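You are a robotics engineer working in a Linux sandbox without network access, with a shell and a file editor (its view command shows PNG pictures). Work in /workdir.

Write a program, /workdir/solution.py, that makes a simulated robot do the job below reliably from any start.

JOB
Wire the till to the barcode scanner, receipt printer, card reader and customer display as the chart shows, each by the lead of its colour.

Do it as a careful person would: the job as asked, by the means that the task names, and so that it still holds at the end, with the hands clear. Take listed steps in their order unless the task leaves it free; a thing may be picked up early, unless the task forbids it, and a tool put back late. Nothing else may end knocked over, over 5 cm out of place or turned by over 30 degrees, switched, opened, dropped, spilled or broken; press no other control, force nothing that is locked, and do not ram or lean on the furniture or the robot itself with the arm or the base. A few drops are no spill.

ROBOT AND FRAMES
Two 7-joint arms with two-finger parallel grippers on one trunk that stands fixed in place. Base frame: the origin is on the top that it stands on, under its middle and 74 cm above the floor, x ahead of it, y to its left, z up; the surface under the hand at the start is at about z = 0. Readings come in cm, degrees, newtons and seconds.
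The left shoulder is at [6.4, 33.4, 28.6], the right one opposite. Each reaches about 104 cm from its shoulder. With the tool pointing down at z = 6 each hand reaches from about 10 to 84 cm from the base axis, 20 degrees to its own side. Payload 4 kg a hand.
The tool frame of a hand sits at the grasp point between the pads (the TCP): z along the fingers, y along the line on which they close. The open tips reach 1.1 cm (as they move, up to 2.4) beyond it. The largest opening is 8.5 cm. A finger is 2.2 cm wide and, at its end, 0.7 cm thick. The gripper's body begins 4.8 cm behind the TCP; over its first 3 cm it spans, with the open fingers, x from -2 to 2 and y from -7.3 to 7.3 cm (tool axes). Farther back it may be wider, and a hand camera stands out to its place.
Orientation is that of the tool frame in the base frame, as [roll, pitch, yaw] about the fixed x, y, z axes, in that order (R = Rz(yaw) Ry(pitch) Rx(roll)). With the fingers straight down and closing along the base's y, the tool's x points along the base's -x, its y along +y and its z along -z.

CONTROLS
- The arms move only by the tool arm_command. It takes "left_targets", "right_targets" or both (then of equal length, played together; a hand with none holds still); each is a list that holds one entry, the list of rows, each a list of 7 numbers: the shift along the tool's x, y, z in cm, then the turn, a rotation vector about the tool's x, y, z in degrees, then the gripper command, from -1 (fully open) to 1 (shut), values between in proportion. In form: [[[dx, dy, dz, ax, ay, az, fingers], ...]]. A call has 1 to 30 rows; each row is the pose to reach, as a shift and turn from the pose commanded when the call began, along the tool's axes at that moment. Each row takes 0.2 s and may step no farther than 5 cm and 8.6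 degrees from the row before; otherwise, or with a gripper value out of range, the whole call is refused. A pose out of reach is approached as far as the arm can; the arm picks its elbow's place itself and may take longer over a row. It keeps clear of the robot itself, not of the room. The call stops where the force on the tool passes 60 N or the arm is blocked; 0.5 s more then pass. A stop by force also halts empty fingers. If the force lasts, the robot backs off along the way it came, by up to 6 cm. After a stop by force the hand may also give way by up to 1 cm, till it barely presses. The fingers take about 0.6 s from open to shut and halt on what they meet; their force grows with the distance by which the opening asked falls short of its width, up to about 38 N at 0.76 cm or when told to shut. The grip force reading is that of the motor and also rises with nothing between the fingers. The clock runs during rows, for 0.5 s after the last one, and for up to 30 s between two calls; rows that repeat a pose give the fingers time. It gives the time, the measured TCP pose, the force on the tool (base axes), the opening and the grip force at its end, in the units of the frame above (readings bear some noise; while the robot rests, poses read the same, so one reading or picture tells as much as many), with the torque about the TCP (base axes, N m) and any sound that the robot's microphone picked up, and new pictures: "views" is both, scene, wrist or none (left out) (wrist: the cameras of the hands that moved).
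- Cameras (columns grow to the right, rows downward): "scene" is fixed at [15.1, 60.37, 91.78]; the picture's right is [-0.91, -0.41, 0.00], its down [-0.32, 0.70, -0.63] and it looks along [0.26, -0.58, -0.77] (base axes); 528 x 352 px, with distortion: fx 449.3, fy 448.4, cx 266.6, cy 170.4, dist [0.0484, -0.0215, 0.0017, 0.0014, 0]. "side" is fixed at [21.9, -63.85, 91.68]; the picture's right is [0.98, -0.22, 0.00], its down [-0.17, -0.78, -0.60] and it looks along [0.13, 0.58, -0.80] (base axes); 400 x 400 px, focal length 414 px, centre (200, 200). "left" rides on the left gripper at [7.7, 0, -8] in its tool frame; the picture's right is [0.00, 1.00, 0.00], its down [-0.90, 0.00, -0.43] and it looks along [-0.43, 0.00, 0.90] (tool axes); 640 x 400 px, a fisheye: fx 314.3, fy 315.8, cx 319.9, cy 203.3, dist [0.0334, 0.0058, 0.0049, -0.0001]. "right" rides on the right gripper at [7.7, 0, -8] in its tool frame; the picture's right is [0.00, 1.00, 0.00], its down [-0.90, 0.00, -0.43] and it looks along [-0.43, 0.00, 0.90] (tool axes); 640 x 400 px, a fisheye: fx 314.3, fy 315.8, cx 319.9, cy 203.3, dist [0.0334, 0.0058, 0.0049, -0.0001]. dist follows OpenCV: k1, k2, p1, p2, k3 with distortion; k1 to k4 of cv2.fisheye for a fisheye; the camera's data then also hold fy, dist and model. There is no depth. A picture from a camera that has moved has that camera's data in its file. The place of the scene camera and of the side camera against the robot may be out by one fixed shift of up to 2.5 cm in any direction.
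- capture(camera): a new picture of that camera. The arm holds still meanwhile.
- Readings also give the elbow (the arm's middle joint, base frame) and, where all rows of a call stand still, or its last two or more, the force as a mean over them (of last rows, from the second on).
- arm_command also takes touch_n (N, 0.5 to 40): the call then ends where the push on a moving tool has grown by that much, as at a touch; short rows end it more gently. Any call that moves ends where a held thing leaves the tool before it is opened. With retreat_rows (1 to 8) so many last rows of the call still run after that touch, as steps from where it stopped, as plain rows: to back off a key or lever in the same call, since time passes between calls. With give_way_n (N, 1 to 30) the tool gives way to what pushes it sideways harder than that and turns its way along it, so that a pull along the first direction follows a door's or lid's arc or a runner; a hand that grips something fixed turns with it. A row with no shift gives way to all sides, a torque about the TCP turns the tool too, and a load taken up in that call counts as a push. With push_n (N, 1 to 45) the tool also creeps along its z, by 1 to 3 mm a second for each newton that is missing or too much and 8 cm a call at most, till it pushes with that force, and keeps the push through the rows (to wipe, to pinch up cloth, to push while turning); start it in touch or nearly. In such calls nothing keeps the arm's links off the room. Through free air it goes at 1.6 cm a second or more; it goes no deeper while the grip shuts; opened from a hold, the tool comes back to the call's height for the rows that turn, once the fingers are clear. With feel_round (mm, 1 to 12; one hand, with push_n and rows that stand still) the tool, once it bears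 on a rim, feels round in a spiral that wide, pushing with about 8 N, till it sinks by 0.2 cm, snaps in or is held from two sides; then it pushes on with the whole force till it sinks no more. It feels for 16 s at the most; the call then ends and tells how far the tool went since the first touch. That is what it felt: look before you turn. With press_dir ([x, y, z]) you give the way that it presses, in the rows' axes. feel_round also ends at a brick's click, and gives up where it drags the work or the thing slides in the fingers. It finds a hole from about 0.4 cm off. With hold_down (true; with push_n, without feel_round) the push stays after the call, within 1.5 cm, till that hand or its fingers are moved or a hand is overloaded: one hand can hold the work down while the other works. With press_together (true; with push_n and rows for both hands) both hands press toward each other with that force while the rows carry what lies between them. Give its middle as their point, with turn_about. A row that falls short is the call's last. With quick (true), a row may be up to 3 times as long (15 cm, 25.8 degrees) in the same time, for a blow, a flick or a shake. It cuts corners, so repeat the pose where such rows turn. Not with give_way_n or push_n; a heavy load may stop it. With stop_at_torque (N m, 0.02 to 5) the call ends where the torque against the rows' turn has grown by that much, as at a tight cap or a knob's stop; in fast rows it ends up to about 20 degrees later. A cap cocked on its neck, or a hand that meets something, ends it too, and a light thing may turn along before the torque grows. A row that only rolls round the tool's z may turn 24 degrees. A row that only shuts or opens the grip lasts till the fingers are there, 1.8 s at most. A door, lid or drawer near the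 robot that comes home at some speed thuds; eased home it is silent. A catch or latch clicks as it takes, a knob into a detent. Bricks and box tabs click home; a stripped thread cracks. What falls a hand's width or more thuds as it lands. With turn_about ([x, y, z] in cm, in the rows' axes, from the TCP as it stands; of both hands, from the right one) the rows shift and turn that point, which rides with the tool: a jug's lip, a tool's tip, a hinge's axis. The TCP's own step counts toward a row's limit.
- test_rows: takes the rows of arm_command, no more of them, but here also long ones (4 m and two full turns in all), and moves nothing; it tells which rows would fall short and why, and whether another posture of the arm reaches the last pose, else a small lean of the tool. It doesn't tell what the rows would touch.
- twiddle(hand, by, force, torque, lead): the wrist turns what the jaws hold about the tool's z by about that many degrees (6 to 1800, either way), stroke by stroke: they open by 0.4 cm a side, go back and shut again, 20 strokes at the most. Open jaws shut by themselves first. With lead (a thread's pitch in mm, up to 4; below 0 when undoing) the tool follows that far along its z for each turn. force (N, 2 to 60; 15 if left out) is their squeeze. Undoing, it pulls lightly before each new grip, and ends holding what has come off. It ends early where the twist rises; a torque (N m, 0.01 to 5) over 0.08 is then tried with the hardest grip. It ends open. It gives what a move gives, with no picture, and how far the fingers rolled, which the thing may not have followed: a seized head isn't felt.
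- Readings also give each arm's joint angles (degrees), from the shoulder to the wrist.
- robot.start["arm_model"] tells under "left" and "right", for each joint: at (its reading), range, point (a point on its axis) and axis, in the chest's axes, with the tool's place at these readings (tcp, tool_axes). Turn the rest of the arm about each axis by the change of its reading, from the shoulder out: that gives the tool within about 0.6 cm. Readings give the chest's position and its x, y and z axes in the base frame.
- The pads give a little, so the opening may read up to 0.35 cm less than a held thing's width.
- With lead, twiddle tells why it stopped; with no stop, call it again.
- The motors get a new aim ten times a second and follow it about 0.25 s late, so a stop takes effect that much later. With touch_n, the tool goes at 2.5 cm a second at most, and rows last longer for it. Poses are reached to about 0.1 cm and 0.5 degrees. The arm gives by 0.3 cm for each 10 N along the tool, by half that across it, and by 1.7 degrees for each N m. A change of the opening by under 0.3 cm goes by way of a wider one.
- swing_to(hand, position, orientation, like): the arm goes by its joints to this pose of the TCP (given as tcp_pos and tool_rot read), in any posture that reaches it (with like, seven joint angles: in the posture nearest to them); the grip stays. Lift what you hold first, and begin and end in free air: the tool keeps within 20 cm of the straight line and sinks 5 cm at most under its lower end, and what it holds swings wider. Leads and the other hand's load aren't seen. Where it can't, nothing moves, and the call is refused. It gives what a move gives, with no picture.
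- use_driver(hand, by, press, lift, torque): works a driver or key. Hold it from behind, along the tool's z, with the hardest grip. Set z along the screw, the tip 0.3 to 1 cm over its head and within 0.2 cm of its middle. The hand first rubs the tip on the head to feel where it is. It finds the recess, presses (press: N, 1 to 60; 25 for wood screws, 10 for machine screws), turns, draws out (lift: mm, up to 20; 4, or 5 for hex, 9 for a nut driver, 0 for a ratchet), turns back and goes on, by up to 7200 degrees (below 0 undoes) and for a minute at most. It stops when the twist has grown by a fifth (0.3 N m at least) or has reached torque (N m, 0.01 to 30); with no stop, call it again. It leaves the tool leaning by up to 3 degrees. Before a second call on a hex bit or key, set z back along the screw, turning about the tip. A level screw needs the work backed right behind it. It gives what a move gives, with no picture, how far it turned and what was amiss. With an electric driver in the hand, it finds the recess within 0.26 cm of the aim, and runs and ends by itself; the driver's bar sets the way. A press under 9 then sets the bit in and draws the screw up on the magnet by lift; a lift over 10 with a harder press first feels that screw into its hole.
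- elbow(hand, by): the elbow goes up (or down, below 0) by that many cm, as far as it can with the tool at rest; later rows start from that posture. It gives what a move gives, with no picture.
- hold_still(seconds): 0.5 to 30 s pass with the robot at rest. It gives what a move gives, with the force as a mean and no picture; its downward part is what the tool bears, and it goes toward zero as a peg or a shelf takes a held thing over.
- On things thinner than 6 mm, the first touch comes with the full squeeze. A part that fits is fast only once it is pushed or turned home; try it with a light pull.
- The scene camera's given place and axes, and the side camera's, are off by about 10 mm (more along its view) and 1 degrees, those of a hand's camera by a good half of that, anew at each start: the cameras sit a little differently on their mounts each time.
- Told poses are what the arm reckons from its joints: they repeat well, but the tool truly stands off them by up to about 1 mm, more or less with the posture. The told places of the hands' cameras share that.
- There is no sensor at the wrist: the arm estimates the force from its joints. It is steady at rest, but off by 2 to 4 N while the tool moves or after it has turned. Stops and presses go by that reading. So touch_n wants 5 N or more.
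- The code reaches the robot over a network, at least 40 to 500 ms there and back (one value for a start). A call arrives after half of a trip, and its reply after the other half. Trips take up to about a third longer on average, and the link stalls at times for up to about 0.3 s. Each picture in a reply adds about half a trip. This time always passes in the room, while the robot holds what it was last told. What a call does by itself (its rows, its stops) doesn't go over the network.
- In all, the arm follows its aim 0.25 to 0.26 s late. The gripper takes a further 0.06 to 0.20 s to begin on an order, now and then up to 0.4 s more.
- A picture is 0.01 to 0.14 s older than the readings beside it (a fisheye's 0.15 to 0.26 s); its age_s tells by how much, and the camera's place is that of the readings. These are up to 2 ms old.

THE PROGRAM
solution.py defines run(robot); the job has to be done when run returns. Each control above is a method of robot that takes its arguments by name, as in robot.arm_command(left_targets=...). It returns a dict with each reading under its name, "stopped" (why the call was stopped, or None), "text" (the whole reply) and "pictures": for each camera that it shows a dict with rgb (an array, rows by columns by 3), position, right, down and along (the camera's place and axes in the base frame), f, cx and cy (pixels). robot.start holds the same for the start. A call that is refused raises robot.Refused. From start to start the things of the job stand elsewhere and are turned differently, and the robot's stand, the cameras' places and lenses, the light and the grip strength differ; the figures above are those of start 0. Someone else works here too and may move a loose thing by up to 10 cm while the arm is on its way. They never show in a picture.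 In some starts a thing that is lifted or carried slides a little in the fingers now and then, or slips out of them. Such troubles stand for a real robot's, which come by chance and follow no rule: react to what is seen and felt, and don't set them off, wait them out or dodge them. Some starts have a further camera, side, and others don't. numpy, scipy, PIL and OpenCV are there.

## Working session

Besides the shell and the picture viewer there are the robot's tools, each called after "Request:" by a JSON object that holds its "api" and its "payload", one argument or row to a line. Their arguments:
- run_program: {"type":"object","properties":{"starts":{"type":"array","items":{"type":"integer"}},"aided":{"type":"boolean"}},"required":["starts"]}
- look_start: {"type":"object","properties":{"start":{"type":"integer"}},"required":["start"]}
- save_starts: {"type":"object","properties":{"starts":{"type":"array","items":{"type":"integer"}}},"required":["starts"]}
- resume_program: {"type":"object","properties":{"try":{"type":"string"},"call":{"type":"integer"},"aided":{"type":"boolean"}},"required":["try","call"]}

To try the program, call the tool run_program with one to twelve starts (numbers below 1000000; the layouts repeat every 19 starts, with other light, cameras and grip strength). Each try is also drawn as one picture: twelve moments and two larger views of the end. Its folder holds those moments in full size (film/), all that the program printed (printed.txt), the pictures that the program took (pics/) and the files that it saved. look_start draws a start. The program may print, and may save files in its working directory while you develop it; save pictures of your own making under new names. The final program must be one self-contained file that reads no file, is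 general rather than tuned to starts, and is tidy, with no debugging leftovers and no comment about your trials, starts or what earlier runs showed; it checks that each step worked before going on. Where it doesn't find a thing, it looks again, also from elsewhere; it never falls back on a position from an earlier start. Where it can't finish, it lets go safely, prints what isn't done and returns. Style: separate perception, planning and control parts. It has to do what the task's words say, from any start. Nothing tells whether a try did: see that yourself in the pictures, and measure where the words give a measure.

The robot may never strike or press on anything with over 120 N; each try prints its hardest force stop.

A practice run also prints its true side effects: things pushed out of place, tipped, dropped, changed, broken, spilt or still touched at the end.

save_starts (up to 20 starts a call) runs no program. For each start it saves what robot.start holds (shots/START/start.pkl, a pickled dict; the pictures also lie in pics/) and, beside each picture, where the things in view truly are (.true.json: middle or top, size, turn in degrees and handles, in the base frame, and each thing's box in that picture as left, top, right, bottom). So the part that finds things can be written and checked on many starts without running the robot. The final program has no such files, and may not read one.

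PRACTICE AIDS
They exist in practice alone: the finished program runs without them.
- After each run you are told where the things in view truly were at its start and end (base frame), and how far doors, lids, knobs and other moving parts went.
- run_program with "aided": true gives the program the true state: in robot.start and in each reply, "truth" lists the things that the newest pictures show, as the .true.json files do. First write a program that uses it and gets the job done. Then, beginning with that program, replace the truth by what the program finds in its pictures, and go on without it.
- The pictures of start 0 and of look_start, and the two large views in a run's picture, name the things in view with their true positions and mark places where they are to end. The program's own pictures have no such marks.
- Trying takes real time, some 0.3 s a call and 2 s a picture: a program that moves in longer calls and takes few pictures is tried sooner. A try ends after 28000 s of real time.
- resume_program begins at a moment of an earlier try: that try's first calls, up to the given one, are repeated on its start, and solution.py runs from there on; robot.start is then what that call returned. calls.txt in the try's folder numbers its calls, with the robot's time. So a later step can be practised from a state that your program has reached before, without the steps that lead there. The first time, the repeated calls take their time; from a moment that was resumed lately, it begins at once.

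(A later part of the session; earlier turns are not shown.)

```bash
cd /workdir && cat src/h_arms.py src/i_job.py src/z_debug.py; cat dev/build.sh; ls dev runs
```

```text
# ======================================================================================
# Control: the arms
# ======================================================================================

WIDE_OPEN = 8.54


class Setback(Exception):
    """A step that didn't work out; the job goes on from a fresh look."""


class Rig:
    """The robot: its two arms, its latest readings and what it has heard."""

    def __init__(self, robot):
        self.robot, self.reply, self.sounds = robot, robot.start, []
        self.arms = {hand: Arm(self, hand) for hand in HANDS}

    def call(self, control, **arguments):
        """Runs a control; True if it ran to its end."""
        try:
            self.reply = getattr(self.robot, control)(**arguments)
        except self.robot.Refused as refusal:
            raise Setback(f"{control} was refused: {refusal}") from None
        self.sounds.append(str(self.reply.get("heard") or ""))
        return not self.reply["stopped"]

    @property
    def joints(self):
        return {hand: arm.joints for hand, arm in self.arms.items()}

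    def take(self, task):
        """The assigned arm, brought to the start of its route, with the other one out of the way."""
        arm, idle = self.arms[task.hand], self.arms[other_hand(task.hand)]
        if min(SIDE[task.hand] * (pose.p[1] - idle.pose.p[1]) for pose in [arm.pose, *task.route]) < 32.0:
            idle.park()
        arm.travel(task.route[0], task.joints)
        return arm

    def look_from(self, *poses):
        """A view from the first of the poses that a hand can get to; None if there is no such pose."""
        task = next(filter(None, (assign([pose], self.joints) for pose in poses)), None)
        return None if task is None else self.take(task).look()


class Arm:
    def __init__(self, rig, hand):
        self.rig, self.hand = rig, hand
        self.asked_opening = WIDE_OPEN
        self.camera = None

    def reading(self, name):
        return self.rig.reply[f"{self.hand}_{name}"]

    @property
    def pose(self):
        axes = Rotation.from_euler("xyz", self.reading("tool_rot"), degrees=True).as_matrix()
        return Pose(np.array(self.reading("tcp_pos"), float), axes)

    @property
    def joints(self):
        return np.array(self.reading("joint angles"), float)

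    @property
    def opening(self):
        return self.reading("width")

    def move(self, goal=None, opening=None, step=2.0, rest=2, **options):
        """Straight to the goal, step cm a row, then rest rows still. False if it was stopped."""
        if opening is not None:
            self.asked_opening = opening
        fingers = float(np.clip(1.0 - 2.0 * self.asked_opening / WIDE_OPEN, -1.0, 1.0))
        way = np.zeros(6) if goal is None else self.pose.step_to(goal)
        count = max(np.linalg.norm(way[:3]) / step, np.linalg.norm(way[3:]) / 6.0, goal is not None)
        count = int(min(np.ceil(count), 30 - rest))
        shares = [k / count for k in range(1, count + 1)] + [1.0] * rest
        rows = [[*map(float, way * share), fingers] for share in shares]
        return self.rig.call("arm_command", **{f"{self.hand}_targets": [rows], "views": "none", **options})

    def reach(self, goal, **options):
        """A move that has to arrive."""
        if not self.move(goal, **options) or np.linalg.norm(self.pose.p - goal.p) > 1.0:
            raise Setback(f"the {self.hand} hand was held up on its way")

    def swing(self, poses, chain):
        """By the joints along planned postures, in as few swings as keep the tool near its way."""
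        for pose, joints, following in zip(poses, chain, [*chain[1:], None]):
            if following is None or np.abs(following - self.joints)[:6].max() > 45.0:
                angles = Rotation.from_matrix(pose.R).as_euler("xyz", degrees=True)
                if not self.rig.call("swing_to", hand=self.hand, position=pose.p.tolist(),
                                     orientation=angles.tolist(), like=joints.tolist()):
                    raise Setback(f"the {self.hand} arm was stopped: {self.rig.reply['stopped']}")

    def carry(self, goals, then):
        """Takes what the hand holds to the first goal from which it can go on to then."""
        for goal in goals:
            route = line(self.pose, goal) + [goal]
            chain, cost = plan_postures(self.hand, route + line(goal, then), start=self.joints)
            if np.isfinite(cost):
                return self.swing(route, chain[:len(route)])
        self.reach(goals[0], step=3.0)

    def close_on(self, grasp):
        """Comes down round what the grasp is for, and shuts the fingers on it."""
        self.reach(at_height(grasp.tool, 6.0), opening=grasp.opening, step=3.0)
        self.move(grasp.tool, step=0.5, touch_n=10.0)
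        if self.pose.p[2] > grasp.tool.p[2] + 0.45:
            raise Setback(f"the {self.hand} fingers came down on something")
        self.move(opening=0.0, rest=1)

    def holds(self, width):
        return abs(self.opening - width) < 0.14

    def release(self):
        self.move(opening=self.opening + 1.2, rest=1)

    def rise(self, z=TRAVEL_HEIGHT):
        if self.pose.p[2] < z - 1.0:
            self.move(at_height(self.pose, z), step=4.0, rest=0)

    def travel(self, goal, joints=None):
        """Takes the empty hand to a goal at travel height or above; it changes posture at its hub."""
        self.rise()
        route = line(self.pose, goal) + [goal] * 2
        chain, cost = plan_postures(self.hand, route, start=self.joints, end=joints, spin=True)
        if not np.isfinite(cost):
            hub = tool_pose(on_side(self.hand, HUB), SIDE[self.hand] * 30.0)
            route = through(hub, goal)
            chain, cost = plan_postures(self.hand, route, near=self.joints, end=joints, spin=True)
            if not np.isfinite(cost):
                raise Setback(f"the {self.hand} hand can't get to {goal.p.round()}")
            self.move(replace(self.pose, p=hub.p), step=4.0, rest=0)
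            self.swing(route[:1], chain[:1])
        self.swing(route, chain)

    def park(self):
        """Out to its own side, turned whichever way is least trouble."""
        spot = on_side(self.hand, PARK)
        if np.linalg.norm(self.pose.p - spot) > 3.0:
            self.rise()
            goals = [tool_pose(spot, heading) for heading in range(0, 360, 45)]
            self.travel(min(goals, key=lambda g: plan_postures(self.hand, line(self.pose, g), start=self.joints)[1]))

    def picture(self):
        self.move(views="wrist")
        return self.rig.reply["pictures"][self.hand]

    def look(self):
        return View(self.picture(), self.camera, self.opening)

# ======================================================================================
# Control: the job
# ======================================================================================

MOST_STEPS = 34
MOST_SINK, MOST_PITCH = 0.6, 6.0        # how far a plug may have slipped in the fingers and still go in


@dataclass
class Load:
    """What a hand holds: the plug and the grasp as they were on the desk, and the plug in the tool frame."""
    arm: Arm
    plug: Plug
    grasp: Grasp
    in_hand: Pose


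class Wiring:
    def __init__(self, robot):
        self.rig, self.bench = Rig(robot), Bench()
        self.failures = Counter()
        self.load = None

    # ---- finding things ----

    def first_look(self, arm):
        """Looks over the hand's half of the desk, and finds the camera's place from the fingers."""
        shots = [(self.rig.robot.start["pictures"][arm.hand], arm.pose)]
        for place in ((30.0, 22.0, 24.0), (26.0, 26.0, 20.0), (30.0, 18.0, 30.0)):
            arm.travel(tool_pose(on_side(arm.hand, place), 0.0, 8.0))
            shots.insert(0, (arm.picture(), arm.pose))
            arm.camera = calibrate_camera(shots)
            if arm.camera is not None:
                return View(shots[0][0], arm.camera, arm.opening)
        raise Setback(f"the {arm.hand} camera doesn't show its fingers clearly")

    def survey(self):
        """Finds the eight sockets and which of them belong together."""
        bench, looked = self.bench, []
        for arm in sorted(self.rig.arms.values(), key=lambda arm: abs(arm.pose.p[1])):
            view = self.first_look(arm)
            bench.note_sockets(view)
            bench.note_plugs(view)
        while not bench.work_out_wiring():
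            if len(looked) == 16:
                raise Setback("the sockets and their labels weren't all found")
            looked.append(next_row_view(bench, looked))
            view = self.rig.look_from(looked[-1])
            print("row view", looked[-1].p.round(), len(bench.sockets), view is not None)
            if view is not None:
                bench.note_sockets(view)

    def search(self, colours):
        """Looks over the desk until a plug of one of the colours is found, at last a doubtful one."""
        bench, views = self.bench, []

        def found():
            return any(plug.colour in colours for plug in bench.plugs)

        for pose in search_poses(bench):
            view = None if found() else self.rig.look_from(pose)
            if view is not None:
                print("search", colours, pose.p.round())
                bench.note_plugs(view)
                views.append(view)
        for view in views:
            if not found():
                bench.note_plugs(view, lenient=True)

    def look_again(self, plug, view):
        """The plug as the view shows it; None if it is no longer there."""
        if view is not None:
            self.bench.note_plugs(view)
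        same = (seen for seen in self.bench.plugs if seen.colour == plug.colour and seen.view is view
                and np.linalg.norm(seen.pose.p - plug.pose.p) < 2.5
                and abs(wrap(seen.pose.heading - plug.pose.heading)) < 25.0)
        seen = min(same, key=lambda seen: np.linalg.norm(seen.pose.p - plug.pose.p), default=None)
        if seen is None:
            self.bench.plugs = [other for other in self.bench.plugs if other is not plug]
            print("  stale", [(p.pose.p.round(1), round(p.pose.heading), round(p.score, 2)) for p in self.bench.plugs if p.colour == plug.colour])
        return seen

    def check_port(self, port, view):
        """Reopens a port if the view shows that its plug isn't home."""
        socket = self.bench.ports[port]
        if view is not None and shows(view, Plug(port[0], seated_pose(socket))):
            gap = seating_gap(view, socket, port[0])
            print("  check", port, gap and round(gap, 2))
            if gap is None and self.bench.refresh(port, view):
                self.bench.filled.discard(port)
            return gap is not None and gap < 0.65
        return False

    def check_ports(self):
        """Looks at all plugged ports; gives those that weren't seen to hold their plug."""
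        unsure = set(self.bench.filled)
        for port, aside in product(sorted(unsure, key=lambda port: self.bench.ports[port].p[1]), (0.0, 8.0, -8.0)):
            if port in unsure & self.bench.filled:
                view = self.rig.look_from(socket_view_pose(self.bench.ports[port], aside, 6.0, 20.0, -8.0))
                unsure = {other for other in unsure if not self.check_port(other, view)}
        return unsure

    # ---- taking a plug and laying it down ----

    def grip(self, arm, plug, grasp):
        """Shuts the fingers in the grasp, and checks by their width that they hold what they should."""
        self.bench.tried.append(grasp.frame.p)
        arm.close_on(grasp)
        print("  grip", plug.pose.step_to(grasp.frame).round(1)[[0, 1, 5]], round(grasp.opening, 2), round(grasp.crowding, 2), "width", arm.opening)
        if arm.opening < 0.1:
            raise Setback(f"the fingers missed the {plug.colour} lead")
        x, _, z = arm.pose.local(plug.pose.p)
        self.load = Load(arm, plug, grasp, Pose(np.array([x, 0.0, z]), turn([0.0, 180.0, 0.0])))

    def pick(self, arm, plug, grasp):
        """Lifts the plug by its body after a closer look. False if that look calls for a new plan."""
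        arm.reach(at_height(grasp.tool, 8.5), opening=grasp.opening)
        views = [plug.view, arm.look()]
        seen = fit_plug(views[1:], plug, ON_DESK)
        if seen.score < DOUBTFUL or np.linalg.norm(seen.pose.p - plug.pose.p) > 0.8:
            self.bench.note_plugs(views[1])
            raise Setback(f"the {plug.colour} plug has moved")
        both = fit_plug(views, seen, ON_DESK)
        lie = fit_plug(views, both, (1.0, 1.0, 0.5, 0.0 if plug.shape.round else 20.0, 20.0, 20.0))
        print("  lie", both.pose.step_to(lie.pose).round(2), round(both.score, 2), round(lie.score, 2), plug.pose.step_to(both.pose).round(2))
        across = plug.pose.step_to(both.pose) * (0.3, 1, 0, 0, 0, 1)
        plug = replace(plug, pose=plug.pose.nudged(across))
        grasp = direct_grasp(self.bench, views, plug) or grasp
        self.grip(arm, plug, grasp)
        if not arm.holds(grasp.width):
            self.load = None
            raise Setback(f"the grip on the {plug.colour} plug is {arm.opening} cm wide")
        self.bench.tried.pop()
        self.bench.forget(plug)
        arm.reach(lifting_route(plug, grasp)[1], step=0.8, rest=0)
        arm.reach(at_height(arm.pose, 12.0), rest=0)

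    def set_down(self, tool, plug):
        """Lowers the load to the tool's pose or until it touches, and notes where the plug should now lie."""
        arm, self.load = self.load.arm, None
        arm.move(tool.shifted(0.1 * UP), step=0.6, touch_n=8.0)
        arm.release()
        self.bench.plugs.append(replace(plug, twin=None, score=SURE + 0.1))

    def put_away(self):
        """Lays the load down on a clear spot near the hand."""
        arm, plug, grasp = self.load.arm, self.load.plug, self.load.grasp
        arm.rise()
        below = level_pose(arm.pose.p * (1, 1, 0), tool_heading(arm.pose))
        for grip, there in clear_spots(self.bench, [arm.look()], plug, grasp, [below] + frames_round(below, False), below)[:20]:
            route = [at_height(grip.tool, TRAVEL_HEIGHT), at_height(grip.tool, 5.0)]
            if np.isfinite(plan_postures(arm.hand, through(arm.pose, *route), start=arm.joints)[1]):
                print("  put away", there.pose.p.round(1))
                for pose in route:
                    arm.reach(pose, rest=0)
                return self.set_down(grip.tool, there)

    def let_go(self):
        """Lays down whatever a hand still holds, and lifts both hands clear."""
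        if self.load is not None and self.load.arm.opening > 0.15:
            with suppress(Setback):
                self.put_away()
        self.load = None
        for arm in self.rig.arms.values():
            if arm.asked_opening == 0.0:
                if arm.opening > 0.15 and arm.pose.p[2] > 3.5:
                    arm.move(at_height(arm.pose, 2.7), step=1.0, touch_n=8.0)
                arm.release()
            arm.rise()

    def rake(self, arm, start, end):
        self.bench.tried.append(start.p)
        arm.reach(start.shifted(2.5 * UP), opening=0.0, step=3.0)
        arm.move(start, step=0.4, touch_n=6.0)
        arm.move(at_height(end, min(arm.pose.p[2], end.p[2] + 0.3)), step=0.6, touch_n=15.0)
        arm.move(arm.pose.shifted(0.4 * (start.p - end.p) / np.linalg.norm(start.p - end.p)), rest=0)
        arm.move(at_height(arm.pose, 8.0), opening=0.5, rest=0)

    def free(self, plug, port):
        """Moves a plug that can't be taken to its socket from where it lies."""
        move = plan_manoeuvre(self.bench, plug, self.bench.ports[port], self.rig.joints)
        if move is None:
            self.bench.forget(plug)
            raise Setback(f"there is no way to get at the {plug.colour} plug")
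        print("  shift" if move.grasp else "  rake", round(move.cost, 2), move.route[0].p.round(1), move.route[-1].p.round(1), move.task.hand, round(plug.score, 2))
        arm = self.rig.take(move.task)
        if move.grasp is None:
            self.rake(arm, *move.route)
            self.bench.forget(plug)
            self.bench.plugs.append(move.result)
        else:
            self.grip(arm, plug, move.grasp)
            self.bench.forget(plug)
            if not all(arm.move(pose, step=1.0, rest=0, touch_n=12.0) for pose in move.route[1:-1]):
                raise Setback(f"the {plug.colour} lead is caught")
            self.set_down(move.route[-1], move.result)

    # ---- plugging in ----

    def sight_socket(self, port):
        """Carries the plug to where the hand sees its socket, and measures that anew."""
        arm = self.load.arm
        side = np.copysign(7.0, seated_pose(self.bench.ports[port]).local(arm.pose.p)[1])
        for aside, back, height in ((side, 7.0, TRAVEL_HEIGHT), (-side, 7.0, TRAVEL_HEIGHT), (side, 14.0, 22.0)):
            socket = self.bench.ports[port]
            arm.carry([socket_view_pose(socket, y, back, height) for y in (aside, -aside, 0.0)],
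                      then=seated_pose(socket) @ self.load.in_hand.inverse())
            ok = self.bench.refresh(port, arm.look())
            print("  sight", ok, socket.p.round(2), round(socket.heading, 1), self.bench.ports[port].p.round(2), round(self.bench.ports[port].heading, 1))
            if ok:
                return

    def line_up(self, socket):
        """Brings the plug before the socket, and from there measures the hole and how the plug sits."""
        load, arm, plug = self.load, self.load.arm, self.load.plug
        arm.reach(seated_pose(socket, 3.5).shifted(6.0 * UP) @ load.in_hand.inverse(), step=3.0, rest=0)
        front = seated_pose(socket, plug.shape.tip + 1.4) @ load.in_hand.inverse()
        arm.reach(front.nudged([0.0, 0.3 * arm.camera.true.p[1], 0.0, 0.0, 0.0, 0.0]), step=1.0, touch_n=15.0)
        view = arm.look()
        slip = slip_of(view, replace(plug, pose=load.in_hand)) if arm.holds(load.grasp.width) else None
        print("  slip", slip and np.round(slip, 2), arm.opening)
        if slip is None or abs(slip[0]) > MOST_SINK or abs(slip[1]) > MOST_PITCH:
            raise Setback(f"the {plug.colour} plug has slipped in the fingers")
        load.in_hand = load.in_hand.shifted((slip[0] - np.clip(slip[0], -0.06, 0.06)) * UP)
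        seen = measure_between_fingers(view, socket, replace(plug, pose=view.tool @ load.in_hand))
        print("  line up", seen and seated_pose(socket).step_to(seated_pose(seen)).round(2))
        if seen is None:
            raise Setback(f"the {plug.colour} plug's socket isn't where it was")
        return seen

    def push_home(self, socket):
        """Pushes the plug in until it snaps; a loose device first slides back against the rail."""
        arm, in_hand, tip = self.load.arm, self.load.in_hand, socket.shape.tip
        heard, way = len(self.rig.sounds), arm.pose.R.T @ ahead(socket.heading)
        for short, step in ((tip + 0.3, 0.5), (tip - 0.3, 0.2)):
            arm.move(seated_pose(socket, short) @ in_hand.inverse(), step=step)
        pushes = [{"push_n": 20.0}] * 2 + [{"push_n": 24.0, "feel_round": 4.0}, {"push_n": 26.0}]
        while pushes and seated_pose(socket).local((arm.pose @ in_hand).p)[0] < 3.5:
            before = arm.pose
            arm.move(rest=8, press_dir=way.tolist(), **pushes[0])
            print("  push", pushes[0], seated_pose(socket).step_to(arm.pose @ in_hand).round(2), arm.reading("contact_force"), self.rig.sounds[-1])
            if any("snap" in sound for sound in self.rig.sounds[heard:]):
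                return True
            if (arm.pose.p - before.p) @ ahead(socket.heading) < 0.5:
                pushes.pop(0)
        return False

    def plug_in(self, port):
        bench, arm = self.bench, self.load.arm
        self.sight_socket(port)
        socket = self.line_up(bench.ports[port])
        if not self.push_home(socket):
            arm.move(arm.pose.shifted(-4.0 * ahead(socket.heading)), step=0.6)
            raise Setback(f"the {port[0]} plug didn't go home in the {port[1]}")
        if port[1] == DEVICE:
            slid = (arm.pose @ self.load.in_hand).p - seated_pose(socket).p
            bench.ports[port] = replace(socket, p=socket.p + slid * (1, 1, 0))
        bench.filled.add(port)
        self.load = None
        arm.release()
        arm.move(arm.pose.shifted(6.0 * UP - 0.8 * ahead(socket.heading)), rest=0)
        arm.move(socket_view_pose(socket, 0.0, 9.0, 22.0, -8.0), step=4.0, rest=0)
        view = arm.look()
        self.check_port(port, view)
        bench.note_plugs(view)

    # ---- the whole ----

    def connect(self, plug, port):
        """One step toward having this plug in this port."""
        task = assign(plugging_route(plug, self.bench.ports[port]), self.rig.joints)
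        print(port, plug.pose.p.round(1), round(plug.pose.heading), round(plug.score, 2), task and (task.hand, round(task.cost, 1)))
        arm = task and self.rig.take(task)
        view = arm.look() if arm else self.rig.look_from(*(overhead_pose(plug, turned) for turned in (0, 90, -90, 180)))
        plug = self.look_again(plug, view)
        if plug is None:
            return
        grasp = arm and direct_grasp(self.bench, [view], plug)
        if grasp is None:
            self.free(plug, port)
        else:
            self.pick(arm, plug, grasp)
            self.plug_in(port)

    def step(self):
        """Goes on with the port that suits best; a lead that is half done comes first."""
        bench = self.bench
        wanted = {colour for colour, _ in bench.open_ports()}
        half_done = {colour for colour in wanted if len(bench.open_ports(colour)) == 1 and not self.failures[colour]}
        self.search(half_done or wanted)
        tasks = [(plug, port) for plug in bench.plugs for port in bench.open_ports(plug.colour)]
        self.failures.update(half_done - {plug.colour for plug in bench.plugs})
        if not tasks:
            self.failures["search"] += 1
            raise Setback("no loose plug is in sight")
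        plug, port = min(tasks, key=lambda t: task_cost(bench, *t, self.rig.joints) + 3.0 * self.failures[t[1]])
        try:
            self.connect(plug, port)
        except Setback:
            self.failures[port] += 1
            raise

    def work(self):
        """Does the job; gives the ports that aren't known to hold their plug."""
        self.survey()
        for port, s in self.bench.ports.items():
            print(port, s.p.round(2), round(s.heading, 1), round(s.error, 2))
        for _ in range(MOST_STEPS):
            try:
                if self.bench.open_ports():
                    self.step()
                else:
                    unsure = self.check_ports()
                    if not self.bench.open_ports():
                        return sorted(unsure)
            except Setback as setback:
                print("  SETBACK", setback)
                self.let_go()
                if self.failures["search"] > 1:
                    break
        return self.bench.open_ports()


def run(robot):
    job = Wiring(robot)
    try:
        missing = [f"the {colour} lead isn't seen to be home in the {end}" for colour, end in job.work()]
    except Setback as setback:
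        missing = [str(setback)]
    with suppress(Setback):
        job.let_go()
    print("Not done: " + "; ".join(missing) if missing else "All four leads are plugged in at both ends.")


import pickle as _pk, time as _t, traceback as _tb
_run = run
class _Spy:
    def __init__(s, r):
        s.r = r; s.start = r.start; s.Refused = r.Refused; s.log = [s.slim(r.start, 'start', {})]
    def slim(s, rep, name, kw):
        d = {k: v for k, v in rep.items() if k != 'pictures'}
        d['pictures'] = {h: {k: v for k, v in p.items() if k != 'rgb'} for h, p in (rep.get('pictures') or {}).items()}
        d['call'] = (name, kw); d['wall'] = _t.time()
        return d
    def __getattr__(s, name):
        def f(**kw):
            rep = getattr(s.r, name)(**kw); s.log.append(s.slim(rep, name, kw))
            if rep.get('heard') or rep['stopped']: _print(f'      #{len(s.log)-1}', name, rep.get('heard'), rep['stopped'])
            return rep
        return f
_print = print
_spy = None
def print(*a): _print(f'#{len(_spy.log)-1}', *a)
def run(robot):
    global _spy
    np.set_printoptions(suppress=True, linewidth=200)
    _spy = _Spy(robot); t0 = _t.time()
    try:
        _run(_spy)
    except Exception:
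        _print(_tb.format_exc())
    _print('wall', round(_t.time() - t0), 'cpu', round(_t.process_time()), 'sim', _spy.log[-1]['time'], 'calls', len(_spy.log), 'pics', sum(len(r['pictures']) for r in _spy.log))
    _pk.dump(_spy.log, open('slim.pkl', 'wb'))
#!/bin/bash
cd /workdir; cat src/[a-y]_*.py > dev/sol.py
if [ "$1" = final ]; then cp dev/sol.py solution.py; else cat dev/sol.py src/z_debug.py > solution.py; fi
python -c "import ast;ast.parse(open('solution.py').read())"
dev:
ba.py
ba2.py
build.sh
cam.py
col.py
crop.py
dist.py
face.py
fing.py
fing2.py
fitshape.py
held.py
inhand.py
kin.py
l.py
lib0.py
pics.py
rect.py
rolls.py
show.py
sol.py
t1.py
t214.py
t65.py
t65b.py
tb.py
tcal.py
tcal2.py
tcol.py
tcrowd.py
tdet.py
thand.py
times.py
tk.py
tk2.py
tmarks.py
tover.py
tpair.py
tplan.py
tplug.py
tprof.py
track.py
tseat.py
tslip.py
tsock.py
tstripe.py
tsurvey.py
util.py

runs:
002_start0
003_start0
004_start0
005_start0
006_start0
007_start0
008_start12
008_start2
008_start5
009_start19
009_start20
009_start21
009_start22
009_start23
009_start24
009_start25
009_start26
009_start27
009_start28
009_start29
009_start30
```

```bash
cd /workdir && cat dev/util.py dev/pics.py dev/tplan.py; sed -n 1,200p runs/009_start27/printed.txt | cut -c1-220 | tail -n 90
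```

```text
import sys,pickle,time; sys.path[:0]=['dev']
from sol import *
def tp(r,h): return Pose(np.array(r[h+'_tcp_pos']),Rotation.from_euler('xyz',r[h+'_tool_rot'],degrees=True).as_matrix())
def views(L,h,cam=None):
    R=[r for r in L if r.get('pictures') and h in r['pictures']]
    cam=cam or calibrate_camera([(r['pictures'][h],tp(r,h)) for r in R if r[h+'_width']>8.4][:6])
    V=[View(r['pictures'][h],cam,r[h+'_width']) for r in R]
    for v,r in zip(V,R): v.reply=r
    return V
def load(run): return pickle.load(open(f'runs/{run}/log.pkl','rb'))
NM={FLAT:'F',BLOCK:'B',BARREL:'O'}
def overlay(v,pl,sc=6,r=42):
    c=np.round(v.project(pl.pose.p)).astype(int); r=int(3.3*314/v.distance(pl.pose.p)); sc=400/(2*r)
    M=np.array([[-sc,0,200+sc*c[0]],[0,-sc,200+sc*c[1]]])
    im=cv2.warpAffine((255*(v.rgb[...,::-1]/255)**.8).astype(np.uint8),M,(400,400),flags=cv2.INTER_CUBIC)
    for part in plug_parts(pl.shape):
        uv=v.project(pl.pose.carry(part))@M[:,:2].T+M[:,2]
        cv2.polylines(im,[cv2.convexHull((uv*16).astype(np.int32))],True,(255,0,255),1,cv2.LINE_AA,4)
    return im
def montage(ims,cols,out='/tmp/a.png'):
    ims=list(ims)
    while len(ims)%cols: ims.append(np.zeros_like(ims[0]))
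    cv2.imwrite(out,np.vstack([np.hstack(ims[i:i+cols]) for i in range(0,len(ims),cols)]))
import glob,os
def slim(run):
    n,_,s=str(run).partition("s"); d=glob.glob(f"runs/{int(n):03d}_start{s or chr(42)}")[0]
    L=pickle.load(open(d+'/slim.pkl','rb')); files=sorted(glob.glob(d+'/pics/*.png'))
    files=[f for f in files if not os.path.basename(f).startswith('000_')]
    for i,r in enumerate(L):
        for h,p in r['pictures'].items():
            f=f'{d}/pics/000_{h}.png' if i==0 else files.pop(0)
            assert h in os.path.basename(f),(f,h,i)
            p['file']=f
    return L
def rgbify(L):
    for r in L:
        for p in r['pictures'].values():
            if os.path.exists(p['file']): p['rgb']=cv2.imread(p['file'])[...,::-1].copy()
    return L
def allviews(run):
    L=rgbify(slim(run)); V={}
    for h in HANDS:
        R=[(i,r) for i,r in enumerate(L) if h in r['pictures'] and 'rgb' in r['pictures'][h]]
        if len(R)<2: continue
        cam=calibrate_camera([(r['pictures'][h],tp(r,h)) for i,r in R if r[h+'_width']>8.4][:3])
        for i,r in R:
            v=View(r['pictures'][h],cam,r[h+'_width']); v.reply=r; v.hand=h; V[i]=v
    return L,dict(sorted(V.items()))
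from util import *
# pics.py run cols scale calls...
L=slim(sys.argv[1]); cols=int(sys.argv[2]); sc=float(sys.argv[3]); ims=[]
ids=[int(a) for a in sys.argv[4:] if '-' not in a]+[i for a in sys.argv[4:] if '-' in a for i in range(int(a.split('-')[0]),min(len(L),int(a.split('-')[1])+1))]
for i in sorted(ids):
    for h,p in L[i]['pictures'].items():
        if not os.path.exists(p['file']): continue
        im=cv2.imread(p['file'])
        if h in HANDS: im=im[::-1,::-1]
        im=cv2.resize((255*(im/255)**.8).astype(np.uint8),(int(640*sc),int(400*sc)),interpolation=cv2.INTER_CUBIC if sc>1 else cv2.INTER_AREA)
        cv2.putText(im,f'#{i} {h}',(5,18),0,0.6,(0,255,255),2); ims.append(im)
montage(ims,cols)
from util import *
from tdet import true_plugs
# tplan.py run calls... : what would be planned for each plug shown in those views
def bench_for(L,V,upto=22):
    b=Bench()
    for i,v in V.items():
        if 0<i<=upto: b.note_sockets(v)
    assert b.work_out_wiring(); return b
def set_filled(b,L,i):
    b.filled=set()
    for r in L[:i+1]:
        for c,p,t in true_plugs(r):
            if abs(p[2]-2.8)<0.15 and t['tilt']<3 and min(r['left_width'],r['right_width'])>2:
                port=min([(c,TILL),(c,DEVICE)],key=lambda q:np.linalg.norm(b.ports[q].p-p))
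                if np.linalg.norm(b.ports[port].p-p)<3: b.filled.add(port)
def draw_grasp(im,v,g,col,k=1.5):
    for s in(-1,1):
        q=g.frame.carry([(x,s*y,0.3) for x,y in((-1.1,g.opening/2),(1.1,g.opening/2),(1.1,g.opening/2+.75),(-1.1,g.opening/2+.75))])
        cv2.polylines(im,[((v.project(q)+0.5)*k*16-8).astype(np.int32)],True,col,1,cv2.LINE_AA,4)
def draw_plug(im,v,p,col,k=1.5):
    for part in plug_parts(p.shape):
        cv2.polylines(im,[cv2.convexHull(((v.project(p.pose.carry(part))+0.5)*k*16-8).astype(np.int32))],True,col,1,cv2.LINE_AA,4)
if __name__=='__main__':
    ims=[]
    for arg in sys.argv[1:]:
        run,ids=arg.split(':'); L,V=allviews(run); b=bench_for(L,V)
        for i in map(int,ids.split(',')):
            v=V[i]; set_filled(b,L,i); b.plugs=[]; b.note_plugs(v,True)
            now={h:np.array(L[i][h+'_joint angles']) for h in HANDS}
            p=min(b.plugs,key=lambda p:np.linalg.norm(p.pose.p-v.tool.carry([4,0,17])))
            port=b.open_ports(p.colour)[-1]; t=time.time()
            task=assign(plugging_route(p,b.ports[port]),now); g=task and direct_grasp(b,[v],p)
            m=None if g else plan_manoeuvre(b,p,b.ports[port],now)
            print(run,i,port,p.pose.p.round(1),round(p.score,2),task and task.hand,'direct' if g else '',g and (p.pose.local(g.frame.p)[0].round(2),round(g.opening,2),round(g.crowding,2)),m and ('shift' if m.grasp else 'rake',round(m.cost,2),m.grasp and p.pose.local(m.grasp.frame.p)[0].round(1),m.task.hand,m.route[-1].p.round(1)),round(time.time()-t,1))
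            im=cv2.resize((255*(v.rgb[...,::-1]/255)**.8).astype(np.uint8),None,fx=1.5,fy=1.5,interpolation=cv2.INTER_CUBIC)
            if g: draw_grasp(im,v,g,(255,255,255))
            if m:
                if m.grasp: draw_grasp(im,v,m.grasp,(255,255,0))
                draw_plug(im,v,m.result,(255,0,255))
            im=im[::-1,::-1][180:,250:710].copy(); cv2.putText(im,f'{run}#{i}',(5,18),0,0.6,(0,255,255),2); ims.append(im)
    montage(ims,4)
#309 search {'blue'} [31.  5. 24.]
#314 search {'blue'} [31. 27. 24.]
#317 search {'blue'} [ 31. -17.  24.]
#320 search {'blue'} [17. 15. 24.]
#326 search {'blue'} [17. -5. 24.]
#326 ('blue', 'device') [21.2 17.1  0.7] 113 0.69 ('right', 8.4)
#332   stale []
#340 search {'blue'} [31.  5. 24.]
#344 search {'blue'} [31. 27. 24.]
#348 search {'blue'} [ 31. -17.  24.]
#348 ('blue', 'device') [22.  16.3  0.7] -53 0.73 ('right', 8.0)
#357   stale []
#365 search {'blue'} [31.  5. 24.]
#368 search {'blue'} [31. 27. 24.]
#371 search {'blue'} [ 31. -17.  24.]
#376 search {'blue'} [17. 15. 24.]
#379 search {'blue'} [17. -5. 24.]
#379 ('blue', 'device') [22.  16.5  0.7] -51 0.76 ('right', 7.1)
#388   stale []
#396 search {'blue'} [31.  5. 24.]
#399 search {'blue'} [31. 27. 24.]
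#402 search {'blue'} [ 31. -17.  24.]
#402 ('blue', 'device') [21.  17.5  0.7] 107 0.67 ('right', 5.9)
#407   stale []
#416 search {'blue'} [31.  5. 24.]
#419 search {'blue'} [31. 27. 24.]
#423 search {'blue'} [ 31. -17.  24.]
#423 ('blue', 'device') [22.  16.4  0.7] -52 0.75 ('right', 7.9)
#432   stale []
#440 search {'blue'} [31.  5. 24.]
#443 search {'blue'} [31. 27. 24.]
#446 search {'blue'} [ 31. -17.  24.]
#446 ('blue', 'device') [21.2 16.1  0.7] -78 0.62 ('right', 8.4)
#454   stale []
#461 search {'blue'} [31.  5. 24.]
#464 search {'blue'} [31. 27. 24.]
#470 search {'blue'} [ 31. -17.  24.]
#473 search {'blue'} [17. 15. 24.]
#479 search {'blue'} [17. -5. 24.]
#479 ('blue', 'device') [21.3 16.1  0.7] -62 0.67 ('right', 4.4)
#481   stale []
#483 search {'blue'} [31.  5. 24.]
#489 search {'blue'} [31. 27. 24.]
#492 search {'blue'} [ 31. -17.  24.]
#492 ('blue', 'device') [21.  17.5  0.7] 107 0.64 ('right', 9.0)
#502   stale []
#509 search {'blue'} [31.  5. 24.]
#513 search {'blue'} [31. 27. 24.]
#517 search {'blue'} [ 31. -17.  24.]
#517 ('blue', 'device') [21.4 17.6  0.7] 108 0.67 ('right', 6.6)
#526   stale []
#534 search {'blue'} [31.  5. 24.]
#537 search {'blue'} [31. 27. 24.]
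#541 search {'blue'} [ 31. -17.  24.]
#541 ('blue', 'device') [21.4 17.7  0.7] 108 0.67 ('right', 6.6)
#550   stale []
#558 search {'blue'} [31.  5. 24.]
#561 search {'blue'} [31. 27. 24.]
#565 search {'blue'} [ 31. -17.  24.]
#565 ('blue', 'device') [22.  16.2  0.7] -55 0.73 ('right', 8.0)
#574   stale []
#582 search {'blue'} [31.  5. 24.]
#585 search {'blue'} [31. 27. 24.]
#588 search {'blue'} [ 31. -17.  24.]
#593 search {'blue'} [17. 15. 24.]
#596 search {'blue'} [17. -5. 24.]
#596 ('blue', 'device') [21.9 16.9  0.7] -48 0.72 ('right', 7.0)
#604   stale []
#613 search {'blue'} [31.  5. 24.]
#616 search {'blue'} [31. 27. 24.]
#619 search {'blue'} [ 31. -17.  24.]
#619 ('blue', 'device') [21.  17.5  0.7] 108 0.66 ('right', 5.9)
#624   stale []
#633 search {'blue'} [31.  5. 24.]
#636 search {'blue'} [31. 27. 24.]
#640 search {'blue'} [ 31. -17.  24.]
#640 ('blue', 'device') [21.4 17.5  0.7] 108 0.7 ('right', 6.6)
#649   stale []
#658 search {'blue'} [31.  5. 24.]
#661 search {'blue'} [31. 27. 24.]
#665 search {'blue'} [ 31. -17.  24.]
#665 ('blue', 'device') [22.  16.4  0.7] -51 0.74 ('right', 7.9)
#674   stale []
#682 search {'blue'} [31.  5. 24.]
#685 search {'blue'} [31. 27. 24.]
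#688 search {'blue'} [ 31. -17.  24.]
#693 search {'blue'} [17. 15. 24.]
#696 search {'blue'} [17. -5. 24.]
#696 ('blue', 'device') [21.9 16.9  0.7] -49 0.7 ('right', 7.0)
#704   stale []
```

```bash
cd /workdir && python dev/pics.py 9s27 2 1.0 502 517 526 565 574 580
```

```text
(no output)
```

View /tmp/a.png

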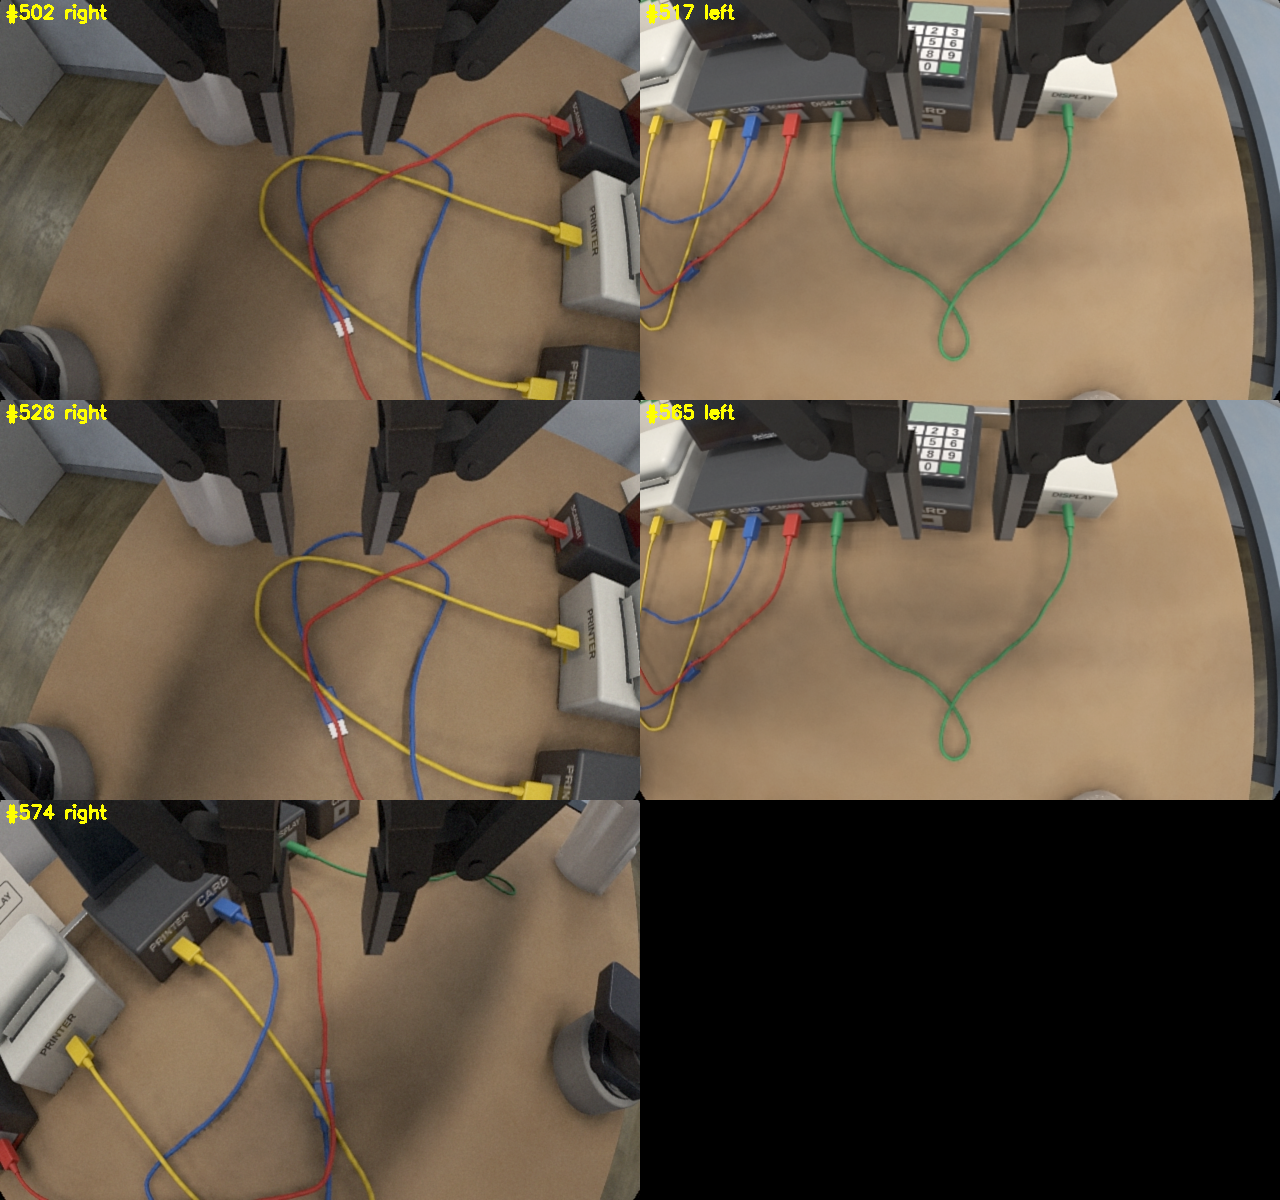

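```bash
cd /workdir && sed -n 1,200p runs/009_start27/printed.txt | cut -c1-220 | head -n 100; cat dev/tdet.py | head -30
```

```text
#11 row view [34. 54. 18.] 8 True
#11 ('red', 'till') [40.97  1.94  2.8 ] 0.5 0.09
#11 ('red', 'device') [42.94 41.15  2.79] 0.3 0.07
#11 ('yellow', 'till') [40.88 13.54  2.81] 0.5 0.1
#11 ('yellow', 'device') [42.94 27.7   2.8 ] -0.2 0.08
#11 ('blue', 'till') [40.91  7.73  2.8 ] 0.5 0.1
#11 ('blue', 'device') [ 40.09 -13.92   2.8 ] -4.8 0.1
#11 ('green', 'till') [41.02 -3.83  2.8 ] 0.5 0.09
#11 ('green', 'device') [ 41.05 -29.84   2.8 ] 0.6 0.09
#11 ('green', 'till') [29.3  8.   0.6] -98 0.94 ('right', 4.0)
#15   lie [-0.01 -0.    0.04  0.    0.68  0.02] 0.94 0.94 [0.   0.07 0.   0.   0.   0.24]
#18   grip [-0.3  0.   0. ] 2.8 0.0 width 1.2
#22   sight True [41.02 -3.83  2.8 ] 0.5 [40.99 -3.88  2.8 ] 0.5
#25   slip [ 0.02 -0.85] 1.2
#25   line up [-0.01 -0.03 -0.    0.    0.    0.  ]
      #28 arm_command snap None
#28   push {'push_n': 20.0} [ 0.05 -0.02  0.   -0.7   1.1   0.35] [-18.9, -4.6, 3.7] snap
#32   check ('green', 'till') -0.02
#32 ('green', 'device') [35.   6.3  0.6] -74 0.94 ('right', 5.3)
#36   lie [-0.03  0.    0.07  0.    0.97 -0.01] 0.95 0.95 [ 0.01  0.    0.    0.    0.   -0.09]
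#39   grip [-0.4 -0.  -0. ] 2.8 0.0 width 1.2
#44   sight True [ 41.05 -29.84   2.8 ] 0.6 [ 41.08 -29.84   2.79] 0.5
#47   slip [-0.03 -1.3 ] 1.2
#47   line up [ 0.03  0.   -0.    0.    0.    0.  ]
      #50 arm_command snap None
#50   push {'push_n': 20.0} [ 1.41  0.12 -0.07 -0.2   0.4  -0.11] [-6.7, 0.9, 2.3] snap
#54   check ('green', 'device') -0.01
#54 ('yellow', 'device') [31.7 -9.6  0.6] 103 0.93 ('left', 7.6)
#61   lie [-0.01  0.   -0.    0.64 -4.62  0.13] 0.95 0.95 [ 0.    0.    0.    0.    0.   -0.05]
#64   grip [-0.3 -0.   0. ] 2.45 0.0 width 1.72
#69   sight True [42.94 27.7   2.8 ] -0.2 [42.94 27.67  2.8 ] 0.2
#72   slip [-0.11 -1.31] 1.72
#72   line up [-0.06 -0.09 -0.    0.    0.    0.  ]
      #75 arm_command snap None
#75   push {'push_n': 20.0} [-0.05  0.03  0.03  0.4   1.3  -0.19] [-18.9, -0.4, 4.0] snap
#79   check ('yellow', 'device') -0.14
#79 ('yellow', 'till') [38.5 -5.6  0.6] -14 0.87 ('right', 2.6)
#84   rake 0.49 [35.5 -5.1  2.6] [29.9 -5.1  2.6] right 0.92
      #87 arm_command None stopped in row 8 (right hand): the force on the tool changed by as much as was asked; the commanded pose now lies on the row's line, as far along as the tool got
#90 ('yellow', 'till') [34.7 -6.2  0.6] -15 0.92 ('right', 2.5)
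#95   lie [-0.06 -0.    0.16 -0.91  3.47 -0.1 ] 0.94 0.94 [0.02 0.04 0.   0.   0.   0.26]
#98   grip [-0.4  0.   0. ] 3.3 0.0 width 1.72
#102   sight True [40.88 13.54  2.81] 0.5 [40.8  13.46  2.81] 0.5
#105   slip [-0.1  -2.96] 1.72
#105   line up [ 0.05 -0.02 -0.    0.    0.    0.  ]
      #108 arm_command snap None
#108   push {'push_n': 20.0} [ 0.1   0.11  0.04 -0.4   0.8   0.45] [-16.9, -1.9, 4.7] snap
#112   check ('yellow', 'till') -0.14
#112 ('red', 'till') [25.7  0.6  0.5] 104 0.94 ('left', 4.4)
#120   lie [ 0.07 -0.   -0.18 -0.42 -5.01 -0.08] 0.95 0.95 [-0.05 -0.02  0.    0.    0.   -0.09]
#123   grip [-0.4  0.   0. ] 3.3 0.0 width 1.68
#127   sight True [40.97  1.94  2.8 ] 0.5 [41.14  2.04  2.8 ] 0.5
#130   slip [-0.13 -0.62] 1.72
#130   line up [ 0.02 -0.   -0.    0.    0.   -0.  ]
      #133 arm_command snap None
#133   push {'push_n': 20.0} [-0.08 -0.02  0.02  0.1   1.4  -0.26] [-20.7, 1.5, 7.6] snap
#137   check ('red', 'till') -0.08
#137 ('red', 'device') [20.5 -1.5  0.6] 88 0.94 ('left', 8.4)
#141   lie [ 0.01  0.   -0.04  0.58 -3.17  0.1 ] 0.95 0.95 [-0.01 -0.01  0.    0.    0.   -0.1 ]
#144   grip [-0.4  0.   0. ] 3.3 0.0 width 1.72
#151   sight True [42.94 41.15  2.79] 0.3 [42.92 41.14  2.8 ] 0.2
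#154   slip [-0.15  0.09] 1.72
#154   line up [-0.06 -0.05 -0.    0.    0.    0.  ]
      #157 arm_command snap None
#157   push {'push_n': 20.0} [-0.    0.01  0.07  0.    1.2  -0.22] [-20.7, -3.4, 7.7] snap
#161   check ('red', 'device') -0.13
#161 ('blue', 'till') [23.8 16.3  0.7] -78 0.91 ('right', 4.1)
#167   shift 0.09 [22.9 18.9  2.4] [27.3 23.   2.4] right 0.8
#171   grip [-3.4 -0.  -0. ] 1.6 0.1 width 0.28
#176 ('blue', 'till') [28.  19.7  0.7] -78 0.72 ('right', 1.9)
#181   lie [-0.07 -0.    0.16 -0.43  2.3  -0.09] 0.97 0.97 [ 0.04  0.02  0.    0.    0.   -0.19]
#184   grip [-0.3  0.  -0. ] 3.2 0.0 width 1.6
#188   sight True [40.91  7.73  2.8 ] 0.5 [40.97  7.72  2.8 ] 0.5
#191   slip [-0.04 -1.48] 1.6
#191   line up [ 0.06  0.   -0.    0.    0.   -0.  ]
      #194 arm_command snap None
#194   push {'push_n': 20.0} [-0.05  0.01  0.02 -0.7   0.9   0.45] [-20.2, -3.1, 4.4] snap
#198   check ('blue', 'till') -0.05
#200 search {'blue'} [31.  5. 24.]
#206 search {'blue'} [31. 27. 24.]
#209 search {'blue'} [ 31. -17.  24.]
#209 ('blue', 'device') [21.5 16.1  0.7] -55 0.73 ('right', 4.3)
#216   stale []
#218 search {'blue'} [31.  5. 24.]
#224 search {'blue'} [31. 27. 24.]
#227 search {'blue'} [ 31. -17.  24.]
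#227 ('blue', 'device') [21.6 16.   0.7] -53 0.7 ('right', 4.2)
#233   stale []
#235 search {'blue'} [31.  5. 24.]
#240 search {'blue'} [31. 27. 24.]
#243 search {'blue'} [ 31. -17.  24.]
#243 ('blue', 'device') [21.7 16.1  0.7] -52 0.7 ('right', 4.2)
#248   stale []
#250 search {'blue'} [31.  5. 24.]
#255 search {'blue'} [31. 27. 24.]
#258 search {'blue'} [ 31. -17.  24.]
#261 search {'blue'} [17. 15. 24.]
#268 search {'blue'} [17. -5. 24.]
#268 ('blue', 'device') [21.6 16.6  0.7] -49 0.72 ('right', 4.0)
#271   stale []
from util import *
# detection statistics against truth: tdet.py run...
def true_plugs(r):
    out=[]
    for t in r.get('truth') or []:
        if t['name'].endswith(' plug'):
            out.append((t['name'].split()[0],np.array(t['centre']),t))
    return out
if __name__=='__main__':
  ims=[]
  for run in sys.argv[1:]:
    L,V=allviews(run)
    for i,v in V.items():
        if i==0: continue
        T=true_plugs(v.reply)
        for c in COLOURS:
            fits=[fit_plug([v],g,ON_DESK) for g in plug_guesses(v,c)]
            used=set()
            for cc,p,t in T:
                if cc!=c or p[2]>1.5: continue
                h=t['yaw']+90
                near=[f for f in fits if np.linalg.norm(f.pose.p[:2]-p[:2])<1.2]
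                used|=set(map(id,near))
                pl=Plug(c,level_pose(p,h))
                if not shows(v,pl): continue
                good=[f for f in near if abs(wrap(f.pose.heading-h))<25]; bad=[f for f in near if f not in good]
                g=max(good,key=lambda f:f.score,default=None); b=max([f.score for f in bad],default=0)
                flag=g is None or g.score<0.75 or b>g.score-0.15
                if flag: ims.append(overlay(v,g or pl)); cv2.putText(ims[-1],f'{run}#{i} {g and round(g.score,2)} {b:.2f}',(5,20),0,.7,(0,255,255),2)
                if flag or '-v' in os.environ.get('O',''): print(run,i,c,g and (round(g.score,2),pl.pose.step_to(g.pose).round(2)[[0,1,5]]),round(b,2),t['tilt'],p[2],round(v.distance(p)))
```

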